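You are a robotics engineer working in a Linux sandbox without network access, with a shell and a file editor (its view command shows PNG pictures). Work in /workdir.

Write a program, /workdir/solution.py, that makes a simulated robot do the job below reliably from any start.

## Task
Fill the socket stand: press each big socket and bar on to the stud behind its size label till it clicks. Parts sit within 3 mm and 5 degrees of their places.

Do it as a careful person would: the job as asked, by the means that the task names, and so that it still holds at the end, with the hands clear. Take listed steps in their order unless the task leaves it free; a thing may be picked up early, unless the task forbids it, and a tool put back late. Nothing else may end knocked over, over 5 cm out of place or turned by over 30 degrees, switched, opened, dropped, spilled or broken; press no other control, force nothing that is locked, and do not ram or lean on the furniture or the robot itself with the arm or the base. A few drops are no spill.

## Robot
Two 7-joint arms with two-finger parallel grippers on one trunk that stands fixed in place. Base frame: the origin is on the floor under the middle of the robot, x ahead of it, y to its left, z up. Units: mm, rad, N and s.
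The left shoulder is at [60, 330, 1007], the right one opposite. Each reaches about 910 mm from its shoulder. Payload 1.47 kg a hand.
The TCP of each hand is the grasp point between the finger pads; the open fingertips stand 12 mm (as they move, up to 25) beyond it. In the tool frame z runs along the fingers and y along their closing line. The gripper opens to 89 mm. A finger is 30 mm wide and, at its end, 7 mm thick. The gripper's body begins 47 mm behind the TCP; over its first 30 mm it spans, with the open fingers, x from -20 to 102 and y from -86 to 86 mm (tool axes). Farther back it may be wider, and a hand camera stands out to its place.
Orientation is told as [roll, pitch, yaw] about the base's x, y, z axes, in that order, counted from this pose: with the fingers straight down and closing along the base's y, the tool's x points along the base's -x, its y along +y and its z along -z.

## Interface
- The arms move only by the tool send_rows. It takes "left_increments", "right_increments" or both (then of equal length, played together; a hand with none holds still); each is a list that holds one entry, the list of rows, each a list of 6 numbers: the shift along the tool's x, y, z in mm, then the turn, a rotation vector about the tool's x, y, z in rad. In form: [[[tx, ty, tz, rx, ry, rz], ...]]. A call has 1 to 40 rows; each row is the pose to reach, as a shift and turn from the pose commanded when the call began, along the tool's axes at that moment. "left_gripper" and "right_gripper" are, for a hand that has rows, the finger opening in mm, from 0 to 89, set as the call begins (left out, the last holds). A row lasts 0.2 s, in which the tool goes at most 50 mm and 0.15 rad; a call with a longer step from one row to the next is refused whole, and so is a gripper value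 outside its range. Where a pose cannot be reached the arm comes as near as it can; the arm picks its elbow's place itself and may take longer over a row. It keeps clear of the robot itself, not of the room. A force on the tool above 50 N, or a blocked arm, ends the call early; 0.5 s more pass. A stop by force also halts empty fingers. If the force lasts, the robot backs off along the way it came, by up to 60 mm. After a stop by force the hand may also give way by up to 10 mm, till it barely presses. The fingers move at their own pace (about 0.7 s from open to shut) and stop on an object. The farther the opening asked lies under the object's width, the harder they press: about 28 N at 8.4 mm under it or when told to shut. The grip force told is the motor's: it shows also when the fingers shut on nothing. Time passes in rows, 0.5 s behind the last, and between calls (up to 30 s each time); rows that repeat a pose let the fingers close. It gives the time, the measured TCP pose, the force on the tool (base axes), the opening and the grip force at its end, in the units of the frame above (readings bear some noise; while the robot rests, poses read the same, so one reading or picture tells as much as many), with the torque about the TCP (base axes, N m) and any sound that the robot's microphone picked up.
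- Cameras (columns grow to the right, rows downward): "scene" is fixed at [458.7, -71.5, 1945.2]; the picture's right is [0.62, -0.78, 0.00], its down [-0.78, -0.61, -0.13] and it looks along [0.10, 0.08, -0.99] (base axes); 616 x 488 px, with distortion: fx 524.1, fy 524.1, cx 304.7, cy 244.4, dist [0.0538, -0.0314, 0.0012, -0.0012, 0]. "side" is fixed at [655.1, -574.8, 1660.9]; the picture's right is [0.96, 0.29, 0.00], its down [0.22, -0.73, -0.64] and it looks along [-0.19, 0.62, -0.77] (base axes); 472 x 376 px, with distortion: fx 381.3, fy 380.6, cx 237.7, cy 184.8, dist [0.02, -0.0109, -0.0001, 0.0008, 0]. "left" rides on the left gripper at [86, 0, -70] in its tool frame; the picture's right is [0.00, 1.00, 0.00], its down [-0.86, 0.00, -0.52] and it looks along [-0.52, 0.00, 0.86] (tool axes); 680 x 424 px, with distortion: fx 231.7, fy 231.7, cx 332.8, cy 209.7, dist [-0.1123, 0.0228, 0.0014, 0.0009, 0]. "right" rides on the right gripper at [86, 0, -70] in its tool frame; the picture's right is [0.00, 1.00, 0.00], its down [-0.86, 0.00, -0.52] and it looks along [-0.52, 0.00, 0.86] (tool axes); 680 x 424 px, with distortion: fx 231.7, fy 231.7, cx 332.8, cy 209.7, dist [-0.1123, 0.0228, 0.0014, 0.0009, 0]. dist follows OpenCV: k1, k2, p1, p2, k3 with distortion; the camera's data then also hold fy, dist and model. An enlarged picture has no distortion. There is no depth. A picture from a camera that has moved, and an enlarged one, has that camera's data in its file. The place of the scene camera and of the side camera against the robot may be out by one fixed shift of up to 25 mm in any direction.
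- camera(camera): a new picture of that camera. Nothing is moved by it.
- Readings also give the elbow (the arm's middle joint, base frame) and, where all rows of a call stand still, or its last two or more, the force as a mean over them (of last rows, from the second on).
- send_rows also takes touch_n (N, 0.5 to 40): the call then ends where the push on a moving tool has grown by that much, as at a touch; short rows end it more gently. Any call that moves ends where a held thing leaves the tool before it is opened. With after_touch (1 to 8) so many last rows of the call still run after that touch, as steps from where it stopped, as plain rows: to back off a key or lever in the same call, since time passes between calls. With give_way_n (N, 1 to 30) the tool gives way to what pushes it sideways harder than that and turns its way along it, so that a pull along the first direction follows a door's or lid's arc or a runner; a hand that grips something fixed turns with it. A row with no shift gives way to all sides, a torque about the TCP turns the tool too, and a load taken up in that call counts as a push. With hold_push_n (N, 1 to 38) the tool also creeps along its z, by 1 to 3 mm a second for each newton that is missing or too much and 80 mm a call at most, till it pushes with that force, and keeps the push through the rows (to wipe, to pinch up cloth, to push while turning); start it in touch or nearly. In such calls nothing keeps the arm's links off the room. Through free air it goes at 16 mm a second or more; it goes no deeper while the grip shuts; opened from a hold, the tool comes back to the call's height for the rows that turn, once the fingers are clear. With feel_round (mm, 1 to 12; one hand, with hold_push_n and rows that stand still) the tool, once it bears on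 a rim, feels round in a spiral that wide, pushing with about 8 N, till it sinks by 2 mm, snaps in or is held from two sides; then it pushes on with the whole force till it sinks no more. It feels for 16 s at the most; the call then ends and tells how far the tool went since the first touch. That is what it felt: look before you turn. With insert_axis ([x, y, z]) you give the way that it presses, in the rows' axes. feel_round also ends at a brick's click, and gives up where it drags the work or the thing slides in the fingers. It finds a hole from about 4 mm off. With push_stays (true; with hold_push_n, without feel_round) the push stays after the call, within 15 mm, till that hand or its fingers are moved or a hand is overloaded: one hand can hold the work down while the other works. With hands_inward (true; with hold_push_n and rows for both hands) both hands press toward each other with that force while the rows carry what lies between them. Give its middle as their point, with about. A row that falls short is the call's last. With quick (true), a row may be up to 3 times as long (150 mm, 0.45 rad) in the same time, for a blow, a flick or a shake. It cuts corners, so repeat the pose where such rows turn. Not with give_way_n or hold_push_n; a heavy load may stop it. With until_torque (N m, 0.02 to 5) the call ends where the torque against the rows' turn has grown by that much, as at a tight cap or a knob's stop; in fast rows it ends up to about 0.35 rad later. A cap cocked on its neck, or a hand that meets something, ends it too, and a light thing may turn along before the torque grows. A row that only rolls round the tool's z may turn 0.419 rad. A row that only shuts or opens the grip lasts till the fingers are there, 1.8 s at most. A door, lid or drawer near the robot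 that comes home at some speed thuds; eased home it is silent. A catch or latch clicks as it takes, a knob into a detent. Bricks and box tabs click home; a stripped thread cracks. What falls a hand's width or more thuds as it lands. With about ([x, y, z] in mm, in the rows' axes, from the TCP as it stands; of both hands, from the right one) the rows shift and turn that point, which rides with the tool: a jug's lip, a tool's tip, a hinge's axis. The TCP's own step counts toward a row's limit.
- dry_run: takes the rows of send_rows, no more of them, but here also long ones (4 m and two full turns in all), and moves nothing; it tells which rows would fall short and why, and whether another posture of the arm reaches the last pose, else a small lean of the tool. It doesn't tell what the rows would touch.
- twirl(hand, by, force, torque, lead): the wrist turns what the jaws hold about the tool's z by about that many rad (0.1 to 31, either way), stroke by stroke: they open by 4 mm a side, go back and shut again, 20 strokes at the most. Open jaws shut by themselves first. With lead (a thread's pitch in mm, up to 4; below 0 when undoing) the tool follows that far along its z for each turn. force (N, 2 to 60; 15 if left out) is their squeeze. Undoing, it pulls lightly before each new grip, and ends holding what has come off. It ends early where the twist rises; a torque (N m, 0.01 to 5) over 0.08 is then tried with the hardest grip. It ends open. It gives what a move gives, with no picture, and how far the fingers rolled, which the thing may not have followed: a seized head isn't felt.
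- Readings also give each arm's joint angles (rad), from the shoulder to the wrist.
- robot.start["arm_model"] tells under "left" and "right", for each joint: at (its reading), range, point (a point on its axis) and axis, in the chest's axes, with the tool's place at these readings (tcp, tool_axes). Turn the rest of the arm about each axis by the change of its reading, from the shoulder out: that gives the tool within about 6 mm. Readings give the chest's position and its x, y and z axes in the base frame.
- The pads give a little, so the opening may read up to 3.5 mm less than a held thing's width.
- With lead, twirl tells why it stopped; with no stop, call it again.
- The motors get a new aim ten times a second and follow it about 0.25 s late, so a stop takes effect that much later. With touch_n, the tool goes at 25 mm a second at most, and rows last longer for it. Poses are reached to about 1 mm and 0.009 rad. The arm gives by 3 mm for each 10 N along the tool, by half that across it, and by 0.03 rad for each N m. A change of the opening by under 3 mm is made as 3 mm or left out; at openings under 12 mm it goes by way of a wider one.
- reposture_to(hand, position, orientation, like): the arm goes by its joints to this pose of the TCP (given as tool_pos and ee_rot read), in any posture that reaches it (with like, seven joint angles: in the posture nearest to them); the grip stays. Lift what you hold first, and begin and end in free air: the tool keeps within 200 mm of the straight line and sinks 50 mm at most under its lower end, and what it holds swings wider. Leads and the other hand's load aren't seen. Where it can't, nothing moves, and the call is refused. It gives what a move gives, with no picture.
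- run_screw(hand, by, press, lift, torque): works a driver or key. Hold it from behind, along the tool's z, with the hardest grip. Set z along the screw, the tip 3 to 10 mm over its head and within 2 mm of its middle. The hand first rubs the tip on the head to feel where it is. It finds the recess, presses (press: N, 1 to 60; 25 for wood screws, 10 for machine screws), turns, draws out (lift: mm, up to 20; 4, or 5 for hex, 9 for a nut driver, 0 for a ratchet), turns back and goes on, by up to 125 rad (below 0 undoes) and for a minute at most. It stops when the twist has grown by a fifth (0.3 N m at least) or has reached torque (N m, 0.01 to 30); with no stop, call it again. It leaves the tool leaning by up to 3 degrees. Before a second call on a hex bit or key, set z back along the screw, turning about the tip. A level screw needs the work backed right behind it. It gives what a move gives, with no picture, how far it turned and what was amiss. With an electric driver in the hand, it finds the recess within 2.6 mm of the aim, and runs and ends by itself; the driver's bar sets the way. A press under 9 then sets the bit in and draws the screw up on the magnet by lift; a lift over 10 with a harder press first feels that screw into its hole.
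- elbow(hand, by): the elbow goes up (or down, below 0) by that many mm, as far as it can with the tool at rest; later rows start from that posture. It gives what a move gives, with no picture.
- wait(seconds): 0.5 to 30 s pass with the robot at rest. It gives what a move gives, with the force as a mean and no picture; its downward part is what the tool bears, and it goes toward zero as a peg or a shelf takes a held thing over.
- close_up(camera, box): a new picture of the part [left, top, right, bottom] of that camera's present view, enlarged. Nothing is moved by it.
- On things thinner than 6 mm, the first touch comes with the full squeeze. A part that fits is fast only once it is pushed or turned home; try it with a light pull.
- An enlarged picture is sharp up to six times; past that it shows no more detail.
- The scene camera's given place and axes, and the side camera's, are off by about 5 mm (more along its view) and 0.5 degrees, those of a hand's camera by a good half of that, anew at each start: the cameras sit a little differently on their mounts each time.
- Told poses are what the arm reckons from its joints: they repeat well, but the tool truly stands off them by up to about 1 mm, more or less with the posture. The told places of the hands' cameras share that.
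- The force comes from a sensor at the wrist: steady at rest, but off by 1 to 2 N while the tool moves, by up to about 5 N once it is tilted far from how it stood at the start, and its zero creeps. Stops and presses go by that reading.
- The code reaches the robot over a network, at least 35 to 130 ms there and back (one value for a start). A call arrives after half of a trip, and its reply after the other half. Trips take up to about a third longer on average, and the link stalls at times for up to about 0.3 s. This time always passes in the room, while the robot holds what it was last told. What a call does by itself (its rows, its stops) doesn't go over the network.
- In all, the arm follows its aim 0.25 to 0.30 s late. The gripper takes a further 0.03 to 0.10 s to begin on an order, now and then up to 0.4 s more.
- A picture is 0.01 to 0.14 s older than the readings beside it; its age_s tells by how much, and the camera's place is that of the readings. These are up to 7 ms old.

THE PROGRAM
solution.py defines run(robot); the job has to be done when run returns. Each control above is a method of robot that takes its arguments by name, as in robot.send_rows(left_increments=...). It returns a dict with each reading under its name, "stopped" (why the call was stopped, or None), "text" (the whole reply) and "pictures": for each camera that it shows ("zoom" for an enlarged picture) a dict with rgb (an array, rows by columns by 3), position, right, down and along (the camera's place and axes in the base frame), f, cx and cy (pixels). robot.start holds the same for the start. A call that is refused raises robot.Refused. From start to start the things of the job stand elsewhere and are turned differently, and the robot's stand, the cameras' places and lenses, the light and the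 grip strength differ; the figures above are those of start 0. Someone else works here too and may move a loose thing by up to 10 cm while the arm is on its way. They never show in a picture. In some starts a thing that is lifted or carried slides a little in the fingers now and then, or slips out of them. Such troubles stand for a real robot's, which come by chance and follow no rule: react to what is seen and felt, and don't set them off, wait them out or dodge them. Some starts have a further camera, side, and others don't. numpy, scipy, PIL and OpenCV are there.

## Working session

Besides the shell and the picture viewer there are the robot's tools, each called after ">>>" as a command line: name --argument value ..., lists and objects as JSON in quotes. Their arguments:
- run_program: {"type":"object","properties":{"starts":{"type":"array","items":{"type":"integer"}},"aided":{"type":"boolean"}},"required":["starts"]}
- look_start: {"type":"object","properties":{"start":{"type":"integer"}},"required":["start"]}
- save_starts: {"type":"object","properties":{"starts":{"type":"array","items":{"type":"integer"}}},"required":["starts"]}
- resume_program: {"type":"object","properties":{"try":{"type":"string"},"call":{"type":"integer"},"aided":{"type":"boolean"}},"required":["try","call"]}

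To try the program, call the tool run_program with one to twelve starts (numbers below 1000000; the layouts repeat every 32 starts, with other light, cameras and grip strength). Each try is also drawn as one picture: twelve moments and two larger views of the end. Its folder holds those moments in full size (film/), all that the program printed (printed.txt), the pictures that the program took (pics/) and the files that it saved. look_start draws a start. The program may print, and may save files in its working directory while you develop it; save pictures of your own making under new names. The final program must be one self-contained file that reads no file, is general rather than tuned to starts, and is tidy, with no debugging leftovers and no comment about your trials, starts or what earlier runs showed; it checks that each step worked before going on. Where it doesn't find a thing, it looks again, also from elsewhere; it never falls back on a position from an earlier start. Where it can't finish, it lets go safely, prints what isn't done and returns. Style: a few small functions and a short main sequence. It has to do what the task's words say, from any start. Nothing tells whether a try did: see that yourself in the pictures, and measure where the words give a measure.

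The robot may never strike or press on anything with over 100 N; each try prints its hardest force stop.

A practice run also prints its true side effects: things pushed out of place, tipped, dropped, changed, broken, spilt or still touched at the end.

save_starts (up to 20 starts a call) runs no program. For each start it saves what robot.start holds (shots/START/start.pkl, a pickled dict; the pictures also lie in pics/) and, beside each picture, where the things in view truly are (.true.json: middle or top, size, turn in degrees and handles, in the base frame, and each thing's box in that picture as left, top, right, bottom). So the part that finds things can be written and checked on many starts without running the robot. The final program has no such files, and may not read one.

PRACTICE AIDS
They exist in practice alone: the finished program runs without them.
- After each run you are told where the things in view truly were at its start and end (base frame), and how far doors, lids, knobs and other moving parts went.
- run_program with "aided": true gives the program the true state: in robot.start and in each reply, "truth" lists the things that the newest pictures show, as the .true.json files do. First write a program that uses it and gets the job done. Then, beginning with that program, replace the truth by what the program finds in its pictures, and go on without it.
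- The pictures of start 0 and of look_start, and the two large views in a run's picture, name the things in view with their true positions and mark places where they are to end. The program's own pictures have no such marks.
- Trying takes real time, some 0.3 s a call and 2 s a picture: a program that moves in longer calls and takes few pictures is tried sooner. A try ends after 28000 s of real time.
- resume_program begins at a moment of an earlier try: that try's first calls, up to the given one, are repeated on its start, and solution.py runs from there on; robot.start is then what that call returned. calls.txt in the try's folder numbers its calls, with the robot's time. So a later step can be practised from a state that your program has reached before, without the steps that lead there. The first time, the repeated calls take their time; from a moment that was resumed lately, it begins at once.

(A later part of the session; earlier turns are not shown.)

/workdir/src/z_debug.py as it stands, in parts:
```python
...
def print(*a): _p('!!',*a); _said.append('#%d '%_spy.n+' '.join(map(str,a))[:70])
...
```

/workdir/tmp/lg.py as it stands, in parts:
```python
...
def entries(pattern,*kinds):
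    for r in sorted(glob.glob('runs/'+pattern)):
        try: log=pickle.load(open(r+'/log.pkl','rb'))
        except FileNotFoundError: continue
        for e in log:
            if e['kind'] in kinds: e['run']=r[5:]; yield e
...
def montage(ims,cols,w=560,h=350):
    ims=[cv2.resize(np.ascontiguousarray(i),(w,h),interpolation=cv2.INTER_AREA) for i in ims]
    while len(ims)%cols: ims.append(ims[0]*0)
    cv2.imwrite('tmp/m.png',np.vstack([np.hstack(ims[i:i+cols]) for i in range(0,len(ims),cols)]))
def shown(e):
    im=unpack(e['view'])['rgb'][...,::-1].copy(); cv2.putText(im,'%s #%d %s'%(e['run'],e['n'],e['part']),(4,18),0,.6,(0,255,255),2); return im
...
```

>>> run_program --starts '[3,5,8,9,10,11]' --aided true

```text
start 3: the program ran to its end; ended at 854 s after 535 calls; force stops 0; side effects: none; picture: runs/017_start3/film.png
truly, at the start (base frame, mm): socket stand middle [582.0, 24.0, 916.0], turned -97.0 degrees; short ten millimetre socket middle [570.0, 274.0, 919.0], turned -99.0 degrees; short twelve millimetre socket middle [540.0, 318.0, 919.0], turned -80.0 degrees; short thirteen millimetre socket middle [501.0, -338.0, 911.0], turned -170.0 degrees; short fourteen millimetre socket middle [586.0, -217.0, 911.0], turned 61.0 degrees; short fifteen millimetre socket middle [494.0, -202.0, 919.0], turned -147.0 degrees; short seventeen millimetre socket middle [598.0, -303.0, 919.0], turned -115.0 degrees; short nineteen millimetre socket middle [497.0, 260.0, 919.0], turned -107.0 degrees; short twenty-two millimetre socket middle [592.0, 340.0, 919.0], turned -112.0 degrees; deep thirteen millimetre socket middle [740.0, -126.0, 938.0], turned -102.0 degrees; deep seventeen millimetre socket middle [676.0, 337.0, 938.0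], turned -91.0 degrees; deep nineteen millimetre socket middle [495.0, 383.0, 938.0], turned -113.0 degrees; deep twenty-one millimetre socket middle [700.0, 274.0, 938.0], turned -70.0 degrees; deep twenty-four millimetre socket middle [681.0, 384.0, 938.0], turned -88.0 degrees; short half-inch bar middle [672.0, -304.0, 937.0], turned -103.0 degrees; long half-inch bar middle [721.0, -296.0, 962.0], turned -106.0 degrees
truly, at the end (base frame, mm): socket stand middle [582.0, 24.0, 916.0], turned -97.0 degrees; short ten millimetre socket middle [575.0, 180.0, 939.0], turned 174.0 degrees; short twelve millimetre socket middle [569.0, 137.0, 939.0], turned -7.0 degrees; short thirteen millimetre socket middle [564.0, 93.0, 939.0], turned -99.0 degrees; short fourteen millimetre socket middle [559.0, 49.0, 939.0], turned -95.0 degrees; short fifteen millimetre socket middle [553.0, 5.0, 939.0], turned -97.0 degrees; short seventeen millimetre socket middle [548.0, -38.0, 939.0], turned -96.0 degrees; short nineteen millimetre socket middle [543.0, -82.0, 939.0], turned 173.0 degrees; short twenty-two millimetre socket middle [537.0, -126.0, 939.0], turned 172.0 degrees; deep thirteen millimetre socket middle [642.0, 168.0, 958.0], turned -95.0 degrees; deep seventeen millimetre socket middle [636.0, 118.0, 959.0], turned -96.0 degrees; deep nineteen millimetre socket middle [629.0, 69.0, 959.0], turned 172.0 degrees; deep twenty-one millimetre socket middle [623.0, 19.0, 958.0], turned -98.0 degrees; deep twenty-four millimetre socket middle [617.0, -30.0, 959.0], turned 173.0 degrees; short half-inch bar middle [611.0, -80.0, 958.0], turned -9.0 degrees; long half-inch bar middle [605.0, -130.0, 983.0], turned -96.0 degrees
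#211 13 is gone | press bar 125 True | #534 Not on their studs: none | VERDICT ALL SEATED | calls 535 pics 99 clock 854 cpu 32 elbow 1192

start 5: the program ran to its end; ended at 869 s after 544 calls; force stops 0; side effects: none; picture: runs/017_start5/film.png
truly, at the start (base frame, mm): socket stand middle [562.0, 18.0, 916.0], turned -89.0 degrees; short ten millimetre socket middle [568.0, 264.0, 919.0], turned -89.0 degrees; short twelve millimetre socket middle [533.0, 312.0, 919.0], turned -83.0 degrees; short thirteen millimetre socket middle [574.0, -292.0, 919.0], turned -81.0 degrees; short fourteen millimetre socket middle [558.0, -231.0, 911.0], turned -80.0 degrees; short fifteen millimetre socket middle [490.0, -221.0, 919.0], turned -87.0 degrees; short seventeen millimetre socket middle [625.0, -262.0, 919.0], turned -79.0 degrees; short nineteen millimetre socket middle [489.0, 246.0, 913.0], turned -9.0 degrees; short twenty-two millimetre socket middle [619.0, 319.0, 919.0], turned -120.0 degrees; deep thirteen millimetre socket middle [697.0, -200.0, 938.0], turned -66.0 degrees; deep seventeen millimetre socket middle [647.0, 256.0, 938.0], turned -93.0 degrees; deep nineteen millimetre socket middle [581.0, 400.0, 913.0], turned -74.0 degrees; deep twenty-one millimetre socket middle [669.0, 135.0, 938.0], turned -112.0 degrees; deep twenty-four millimetre socket middle [681.0, 410.0, 938.0], turned -66.0 degrees; short half-inch bar middle [698.0, -327.0, 910.0], turned -31.0 degrees; long half-inch bar middle [714.0, -255.0, 962.0], turned -74.0 degrees
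truly, at the end (base frame, mm): socket stand middle [562.0, 18.0, 916.0], turned -89.0 degrees; short ten millimetre socket middle [532.0, 171.0, 939.0], turned -91.0 degrees; short twelve millimetre socket middle [533.0, 127.0, 939.0], turned -179.0 degrees; short thirteen millimetre socket middle [534.0, 83.0, 939.0], turned -88.0 degrees; short fourteen millimetre socket middle [535.0, 39.0, 939.0], turned -87.0 degrees; short fifteen millimetre socket middle [536.0, -5.0, 939.0], turned -89.0 degrees; short seventeen millimetre socket middle [537.0, -49.0, 939.0], turned -88.0 degrees; short nineteen millimetre socket middle [539.0, -93.0, 939.0], turned -178.0 degrees; short twenty-two millimetre socket middle [540.0, -137.0, 939.0], turned -178.0 degrees; deep thirteen millimetre socket middle [600.0, 169.0, 959.0], turned 1.0 degrees; deep seventeen millimetre socket middle [601.0, 119.0, 959.0], turned -87.0 degrees; deep nineteen millimetre socket middle [602.0, 68.0, 959.0], turned 0.0 degrees; deep twenty-one millimetre socket middle [604.0, 19.0, 959.0], turned -87.0 degrees; deep twenty-four millimetre socket middle [605.0, -31.0, 959.0], turned -90.0 degrees; short half-inch bar middle [606.0, -81.0, 958.0], turned 1.0 degrees; long half-inch bar middle [607.0, -131.0, 983.0], turned -87.0 degrees
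#469 no clear way to take bar 75 | #543 Not on their studs: none | VERDICT ALL SEATED | calls 544 pics 88 clock 869 cpu 26 elbow 1173

start 8: the program ran to its end; ended at 901 s after 569 calls; force stops 0; side effects: none; picture: runs/017_start8/film.png
truly, at the start (base frame, mm): socket stand middle [497.0, 23.0, 916.0], turned -82.0 degrees; short ten millimetre socket middle [531.0, 263.0, 919.0], turned -92.0 degrees; short twelve millimetre socket middle [456.0, 317.0, 911.0], turned 94.0 degrees; short thirteen millimetre socket middle [439.0, -268.0, 919.0], turned -117.0 degrees; short fourteen millimetre socket middle [500.0, -207.0, 919.0], turned -113.0 degrees; short fifteen millimetre socket middle [416.0, -207.0, 919.0], turned -97.0 degrees; short seventeen millimetre socket middle [530.0, -270.0, 919.0], turned -101.0 degrees; short nineteen millimetre socket middle [384.0, 287.0, 919.0], turned -102.0 degrees; short twenty-two millimetre socket middle [504.0, 314.0, 915.0], turned -105.0 degrees; deep thirteen millimetre socket middle [578.0, -212.0, 938.0], turned -92.0 degrees; deep seventeen millimetre socket middle [567.0, 305.0, 938.0], turned -78.0 degrees; deep nineteen millimetre socket middle [427.0, 422.0, 913.0], turned 34.0 degrees; deep twenty-one millimetre socket middle [588.0, 254.0, 938.0], turned -71.0 degrees; deep twenty-four millimetre socket middle [568.0, 365.0, 938.0], turned -70.0 degrees; short half-inch bar middle [546.0, -328.0, 910.0], turned 167.0 degrees; long half-inch bar middle [646.0, -139.0, 962.0], turned -98.0 degrees
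truly, at the end (base frame, mm): socket stand middle [497.0, 23.0, 916.0], turned -82.0 degrees; short ten millimetre socket middle [450.0, 172.0, 939.0], turned -81.0 degrees; short twelve millimetre socket middle [456.0, 128.0, 939.0], turned 100.0 degrees; short thirteen millimetre socket middle [462.0, 85.0, 939.0], turned -83.0 degrees; short fourteen millimetre socket middle [469.0, 41.0, 939.0], turned -82.0 degrees; short fifteen millimetre socket middle [475.0, -2.0, 939.0], turned -81.0 degrees; short seventeen millimetre socket middle [481.0, -46.0, 939.0], turned -82.0 degrees; short nineteen millimetre socket middle [487.0, -90.0, 939.0], turned -171.0 degrees; short twenty-two millimetre socket middle [493.0, -133.0, 939.0], turned 97.0 degrees; deep thirteen millimetre socket middle [518.0, 177.0, 958.0], turned -84.0 degrees; deep seventeen millimetre socket middle [525.0, 128.0, 959.0], turned -84.0 degrees; deep nineteen millimetre socket middle [532.0, 78.0, 959.0], turned 96.0 degrees; deep twenty-one millimetre socket middle [539.0, 29.0, 958.0], turned -83.0 degrees; deep twenty-four millimetre socket middle [546.0, -21.0, 959.0], turned -173.0 degrees; short half-inch bar middle [553.0, -70.0, 958.0], turned 98.0 degrees; long half-inch bar middle [560.0, -120.0, 983.0], turned -80.0 degrees
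#211 no clear way to take 12 | #213 no clear way to take 22 | press 13 deep True | press 17 deep True | press 19 deep True | #466 no clear way to take 12 | #468 no clear way to take 22 | #470 no clear way to take 12 | #568 Not on their studs: none | VERDICT ALL SEATED | calls 569 pics 90 clock 901 cpu 28 elbow 1189

start 9: the program ran to its end; ended at 1127 s after 758 calls; force stops 0; side effects: none; picture: runs/017_start9/film.png
truly, at the start (base frame, mm): socket stand middle [630.0, 66.0, 916.0], turned -85.0 degrees; short ten millimetre socket middle [492.0, 252.0, 911.0], turned -21.0 degrees; short twelve millimetre socket middle [525.0, 363.0, 919.0], turned -99.0 degrees; short thirteen millimetre socket middle [512.0, -267.0, 919.0], turned -120.0 degrees; short fourteen millimetre socket middle [506.0, -63.0, 919.0], turned -87.0 degrees; short fifteen millimetre socket middle [504.0, -173.0, 919.0], turned -117.0 degrees; short seventeen millimetre socket middle [568.0, -210.0, 912.0], turned 0.0 degrees; short nineteen millimetre socket middle [493.0, 307.0, 919.0], turned -116.0 degrees; short twenty-two millimetre socket middle [595.0, 370.0, 919.0], turned -91.0 degrees; deep thirteen millimetre socket middle [703.0, -167.0, 938.0], turned -122.0 degrees; deep seventeen millimetre socket middle [651.0, 347.0, 938.0], turned -65.0 degrees; deep nineteen millimetre socket middle [615.0, 463.0, 938.0], turned -89.0 degrees; deep twenty-one millimetre socket middle [674.0, 293.0, 938.0], turned -80.0 degrees; deep twenty-four millimetre socket middle [520.0, 429.0, 938.0], turned -117.0 degrees; short half-inch bar middle [624.0, -278.0, 910.0], turned -28.0 degrees; long half-inch bar middle [722.0, -243.0, 962.0], turned -76.0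 degrees
truly, at the end (base frame, mm): socket stand middle [630.0, 66.0, 916.0], turned -85.0 degrees; short ten millimetre socket middle [591.0, 218.0, 939.0], turned -175.0 degrees; short twelve millimetre socket middle [594.0, 174.0, 939.0], turned -84.0 degrees; short thirteen millimetre socket middle [598.0, 130.0, 939.0], turned -87.0 degrees; short fourteen millimetre socket middle [602.0, 86.0, 939.0], turned -84.0 degrees; short fifteen millimetre socket middle [606.0, 42.0, 939.0], turned -84.0 degrees; short seventeen millimetre socket middle [609.0, -2.0, 939.0], turned 95.0 degrees; short nineteen millimetre socket middle [613.0, -45.0, 939.0], turned -176.0 degrees; short twenty-two millimetre socket middle [617.0, -89.0, 939.0], turned -176.0 degrees; deep thirteen millimetre socket middle [659.0, 219.0, 959.0], turned -86.0 degrees; deep seventeen millimetre socket middle [663.0, 170.0, 959.0], turned -84.0 degrees; deep nineteen millimetre socket middle [667.0, 120.0, 958.0], turned -177.0 degrees; deep twenty-one millimetre socket middle [671.0, 70.0, 959.0], turned -176.0 degrees; deep twenty-four millimetre socket middle [676.0, 20.0, 959.0], turned -175.0 degrees; short half-inch bar middle [501.0, -160.0, 910.0], turned -71.0 degrees; long half-inch bar middle [684.0, -80.0, 983.0], turned -85.0 degrees
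#279 17 is gone | #476 bar 75 is gone | #608 bar 75 is gone | #659 bar 75 is gone | #711 bar 75 is gone | #757 Not on their studs: ['bar 75'] | VERDICT bar 75 [-179. -130.  -48.] t94 | calls 758 pics 180 clock 1127 cpu 47 elbow 1184

start 10: the program ran to its end; ended at 859 s after 535 calls; force stops 0; side effects: none; picture: runs/017_start10/film.png
truly, at the start (base frame, mm): socket stand middle [534.0, -25.0, 916.0], turned 82.0 degrees; short ten millimetre socket middle [542.0, 197.0, 919.0], turned -86.0 degrees; short twelve millimetre socket middle [440.0, 305.0, 919.0], turned -102.0 degrees; short thirteen millimetre socket middle [466.0, -337.0, 919.0], turned -98.0 degrees; short fourteen millimetre socket middle [515.0, -279.0, 919.0], turned -115.0 degrees; short fifteen millimetre socket middle [455.0, -267.0, 919.0], turned -141.0 degrees; short seventeen millimetre socket middle [517.0, -344.0, 919.0], turned -104.0 degrees; short nineteen millimetre socket middle [468.0, 203.0, 919.0], turned -88.0 degrees; short twenty-two millimetre socket middle [522.0, 246.0, 919.0], turned -96.0 degrees; deep thirteen millimetre socket middle [592.0, -290.0, 911.0], turned -145.0 degrees; deep seventeen millimetre socket middle [600.0, 271.0, 938.0], turned -74.0 degrees; deep nineteen millimetre socket middle [499.0, 320.0, 938.0], turned -102.0 degrees; deep twenty-one millimetre socket middle [647.0, 226.0, 938.0], turned -84.0 degrees; deep twenty-four millimetre socket middle [595.0, 337.0, 938.0], turned -89.0 degrees; short half-inch bar middle [589.0, -358.0, 937.0], turned -111.0 degrees; long half-inch bar middle [672.0, -237.0, 962.0], turned -105.0 degrees
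truly, at the end (base frame, mm): socket stand middle [534.0, -25.0, 916.0], turned 82.0 degrees; short ten millimetre socket middle [539.0, -181.0, 939.0], turned -9.0 degrees; short twelve millimetre socket middle [545.0, -137.0, 939.0], turned 171.0 degrees; short thirteen millimetre socket middle [551.0, -94.0, 939.0], turned -7.0 degrees; short fourteen millimetre socket middle [557.0, -50.0, 939.0], turned -96.0 degrees; short fifteen millimetre socket middle [562.0, -6.0, 939.0], turned -99.0 degrees; short seventeen millimetre socket middle [568.0, 37.0, 939.0], turned -97.0 degrees; short nineteen millimetre socket middle [574.0, 81.0, 939.0], turned -97.0 degrees; short twenty-two millimetre socket middle [580.0, 125.0, 939.0], turned -7.0 degrees; deep thirteen millimetre socket middle [472.0, -168.0, 959.0], turned -99.0 degrees; deep seventeen millimetre socket middle [479.0, -118.0, 958.0], turned -97.0 degrees; deep nineteen millimetre socket middle [485.0, -68.0, 959.0], turned 171.0 degrees; deep twenty-one millimetre socket middle [492.0, -19.0, 959.0], turned -99.0 degrees; deep twenty-four millimetre socket middle [498.0, 31.0, 959.0], turned 172.0 degrees; short half-inch bar middle [505.0, 80.0, 958.0], turned -98.0 degrees; long half-inch bar middle [512.0, 130.0, 983.0], turned -96.0 degrees
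#217 17 is gone | #534 Not on their studs: none | VERDICT ALL SEATED | calls 535 pics 97 clock 859 cpu 33 elbow 1176

start 11: the program ran to its end; ended at 913 s after 580 calls; force stops 0; side effects: none; picture: runs/017_start11/film.png
truly, at the start (base frame, mm): socket stand middle [605.0, 13.0, 916.0], turned -94.0 degrees; short ten millimetre socket middle [694.0, 253.0, 919.0], turned -95.0 degrees; short twelve millimetre socket middle [502.0, 343.0, 919.0], turned -129.0 degrees; short thirteen millimetre socket middle [493.0, -204.0, 919.0], turned -72.0 degrees; short fourteen millimetre socket middle [526.0, -250.0, 919.0], turned -96.0 degrees; short fifteen millimetre socket middle [580.0, -256.0, 919.0], turned -133.0 degrees; short seventeen millimetre socket middle [665.0, -215.0, 919.0], turned -116.0 degrees; short nineteen millimetre socket middle [522.0, 256.0, 913.0], turned -159.0 degrees; short twenty-two millimetre socket middle [588.0, 312.0, 919.0], turned -105.0 degrees; deep thirteen millimetre socket middle [739.0, -126.0, 938.0], turned -87.0 degrees; deep seventeen millimetre socket middle [683.0, 343.0, 938.0], turned -52.0 degrees; deep nineteen millimetre socket middle [498.0, 406.0, 938.0], turned -119.0 degrees; deep twenty-one millimetre socket middle [637.0, 238.0, 938.0], turned -85.0 degrees; deep twenty-four millimetre socket middle [627.0, 387.0, 938.0], turned -66.0 degrees; short half-inch bar middle [692.0, -349.0, 937.0], turned -111.0 degrees; long half-inch bar middle [748.0, -185.0, 962.0], turned -56.0 degrees
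truly, at the end (base frame, mm): socket stand middle [605.0, 13.0, 916.0], turned -94.0 degrees; short ten millimetre socket middle [591.0, 168.0, 939.0], turned 177.0 degrees; short twelve millimetre socket middle [587.0, 124.0, 939.0], turned 175.0 degrees; short thirteen millimetre socket middle [454.0, -217.0, 911.0], turned -75.0 degrees; short fourteen millimetre socket middle [581.0, 37.0, 939.0], turned -94.0 degrees; short fifteen millimetre socket middle [578.0, -7.0, 939.0], turned -95.0 degrees; short seventeen millimetre socket middle [575.0, -51.0, 939.0], turned -3.0 degrees; short nineteen millimetre socket middle [571.0, -95.0, 939.0], turned 177.0 degrees; short twenty-two millimetre socket middle [568.0, -139.0, 939.0], turned 174.0 degrees; deep thirteen millimetre socket middle [658.0, 159.0, 959.0], turned -3.0 degrees; deep seventeen millimetre socket middle [655.0, 109.0, 958.0], turned -92.0 degrees; deep nineteen millimetre socket middle [651.0, 60.0, 959.0], turned 178.0 degrees; deep twenty-one millimetre socket middle [647.0, 10.0, 959.0], turned -95.0 degrees; deep twenty-four millimetre socket middle [644.0, -40.0, 959.0], turned 177.0 degrees; short half-inch bar middle [640.0, -90.0, 958.0], turned -5.0 degrees; long half-inch bar middle [636.0, -140.0, 983.0], turned -94.0 degrees
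#129 the right arm was stopped: stopped in row 5 (right hand): the held thi | press bar 75 True | #526 13 is not where it was | #575 no clear way to take 13 | #577 no clear way to take 13 | #579 Not on their studs: ['13'] | VERDICT 13 [-129. -298.  -28.] t90 | calls 580 pics 117 clock 912 cpu 37 elbow 1170
```

```bash
cd /workdir && grep -n -A6 "== bar 75" runs/017_start9/dbg.txt | cut -c1-150 | head -24; grep -n -E -A5 "== 13 #" runs/017_start11/dbg.txt | cut -c1-150; cat > tmp/s2.py <<'E'
import sys; sys.path.insert(0,'tmp'); from lg import *
ims=[]
for e in entries('017_start9','pick','inspect'):
    if 468<e['n']<477: ims.append(shown(e))
for e in entries('017_start11','pick','inspect'):
    if e['n']>518 or 120<e['n']<130: ims.append(shown(e))
print(len(ims)); montage(ims[:9],3,440,275)
E
python3 tmp/s2.py; grep -h -E "elbow|cramped" runs/017_start*/dbg.txt | cut -c1-110 | head -30
```

```text
201:== bar 75 #457 t=714
202-   seen bar 75 [ 589.2 -261.   911.4] lying -28 err [-0.6  0.7 -1.2] yaw 5.0 tilt 94
203-   plan right [ 618.  -276.   926.1  -27.5    0. ] -> [ 495.  -160.   924.4    0.     0. ] bench
204-   picked #467 gap 21.7 off [-0.5 -0.8  0.8 -0.1 -0. ] INHAND [0.9 0.6 1.2] t94 y-6 J[-0.1  0.3  0.3  1.7 -0.1  1.1  0.6]
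205-   let go F [0.  0.9 0.7] [ 495.  -159.9  926.9   -0.3   -0. ] J[-0.   0.   0.4  2.1 -0.   1.   0.4]
206:== bar 75 #471 t=739
207-   seen bar 75 [ 461.6 -159.5  911.4] lying -0 err [-2.   0.5 -1.2] yaw -19.0 tilt 94
208-   plan right [ 505.9 -159.6  930.3   -0.1  -30. ] -> [ 483.2 -145.9  941.6  -40.    64. ] bench
209-!! bar 75 is gone
210-survey #521 t=797: 17(L); bar 75(L); bar 125;
211-== bar 125 #521 t=797
212-   seen bar 125 [ 721.5 -243.5  898.6]  err [-0.5 -0.5 -0.9] yaw -1.5 tilt 0
--
254:== bar 75 #602 t=933
255-   seen bar 75 [ 461.6 -159.8  911.4] lying -0 err [-2.   0.1 -1.2] yaw -19.0 tilt 94
256-   plan right [ 506.  -160.   930.3   -0.2  -30. ] -> [ 463.2 -145.9  941.6  -40.    64. ] bench
257-!! bar 75 is gone
258-survey #651 t=992: bar 75(L);
259:== bar 75 #651 t=992
260-   seen bar 75 [ 462.  -159.3  911.4] lying 0 err [-1.6  0.9 -1.2] yaw -19.0 tilt 94
261-   plan right [ 506.4 -159.1  930.3    0.3  -30. ] -> [ 463.2 -145.9  941.6  -40.    64. ] bench
262-!! bar 75 is gone
263-survey #704 t=1058: bar 75(L);
264:== bar 75 #704 t=1058
33:== 13 #118 t=192
34-   seen 13 [ 492.3 -205.5  899.1]  err [-0.7 -1.5 -0.9] yaw 0.0 tilt 0
35-   plan right [ 492.3 -205.5  938.1  -10.    10. ] -> [584.7  78.8 958.3  57.6  10. ] STUD
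36-   picked #128 gap 22.0 off [ 0.4  0.2  0.1 -0.   0.1] INHAND [0.6 0.6 0.7] t0 y0 J[-0.1 -0.1  0.4  2.3 -0.   0.8  0.5]
37-      #129 [ 497.5 -190.9 1000.1] F [-0.3  0.   0.3] gap 0.0 stopped in row 5 (right hand): the held thing left the tool; the commanded pose is now
38-!! the right arm was stopped: stopped in row 5 (right hand): the held thing left the tool; the commanded pose is now the measured one
--
251:== 13 #521 t=838
252-!! 13 is not where it was
253-survey #570 t=897: 13(L);
254:== 13 #570 t=897
255-   seen 13 [ 471.8 -213.3  910.1] lying -168 err [-0.7 -0.3 -0.9] yaw -15.0 tilt 90
256-!! no clear way to take 13
257:== 13 #575 t=907
258-   seen 13 [ 471.9 -213.5  910.1] lying -168 err [-0.6 -0.6 -0.9] yaw -15.0 tilt 90
259-!! no clear way to take 13
260-!! Not on their studs: ['13']
261-VERDICT 13 [-129. -298.  -28.] t90
262-calls 580 pics 117 clock 912 cpu 37 elbow 1170
8
   elbow -> J[-0.2 -0.3  0.7  1.9  0.2  1.4  1.4]
calls 535 pics 97 clock 859 cpu 33 elbow 1176
calls 580 pics 117 clock 912 cpu 37 elbow 1170
calls 535 pics 99 clock 854 cpu 32 elbow 1192
   elbow -> J[-0.3 -0.3  0.7  1.9  0.2  1.4  1.4]
   elbow left J[ 0.2  0.6 -0.9  1.7  1.3  1.8 -2.3] [594.1 383.9 972.6 -79.8  60. ]
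calls 544 pics 88 clock 869 cpu 26 elbow 1173
   elbow left J[ 0.2 -0.1 -1.   2.3  0.9  1.4 -2.3] [430.7 456.2 965.1 -60.   60. ]
   elbow -> J[ 0.2 -0.1 -1.   2.3  0.9  1.4 -2.3]
   elbow left J[ 1.1 -0.6 -1.5  2.4  0.5  1.  -2. ] [456.4 320.3 948.6 -80.   60. ]
   elbow -> J[ 1.  -0.  -1.5  2.3  1.   1.4 -2.4]
   cramped left J[ 0.9 -0.2 -1.3  2.3  0.8  1.3 -2.2]
   elbow left J[ 0.7 -0.4 -1.   2.2  0.7  1.4 -1.9] [ 456.8  320.2 1089.6  -80.1   59.8]
calls 569 pics 90 clock 901 cpu 28 elbow 1189
   elbow -> J[-0.3 -0.1  0.8  2.4 -1.1  1.2  2.2]
   elbow -> J[-0.3 -0.   0.8  2.4 -1.2  1.2  2.3]
   elbow right J[-0.3  0.1  0.9  2.2 -1.2  1.4  2.3] [ 510.2 -243.   947.6  -60.    60. ]
   elbow -> J[-0.3  0.1  0.9  2.2 -1.2  1.4  2.3]
calls 758 pics 180 clock 1127 cpu 47 elbow 1184
```

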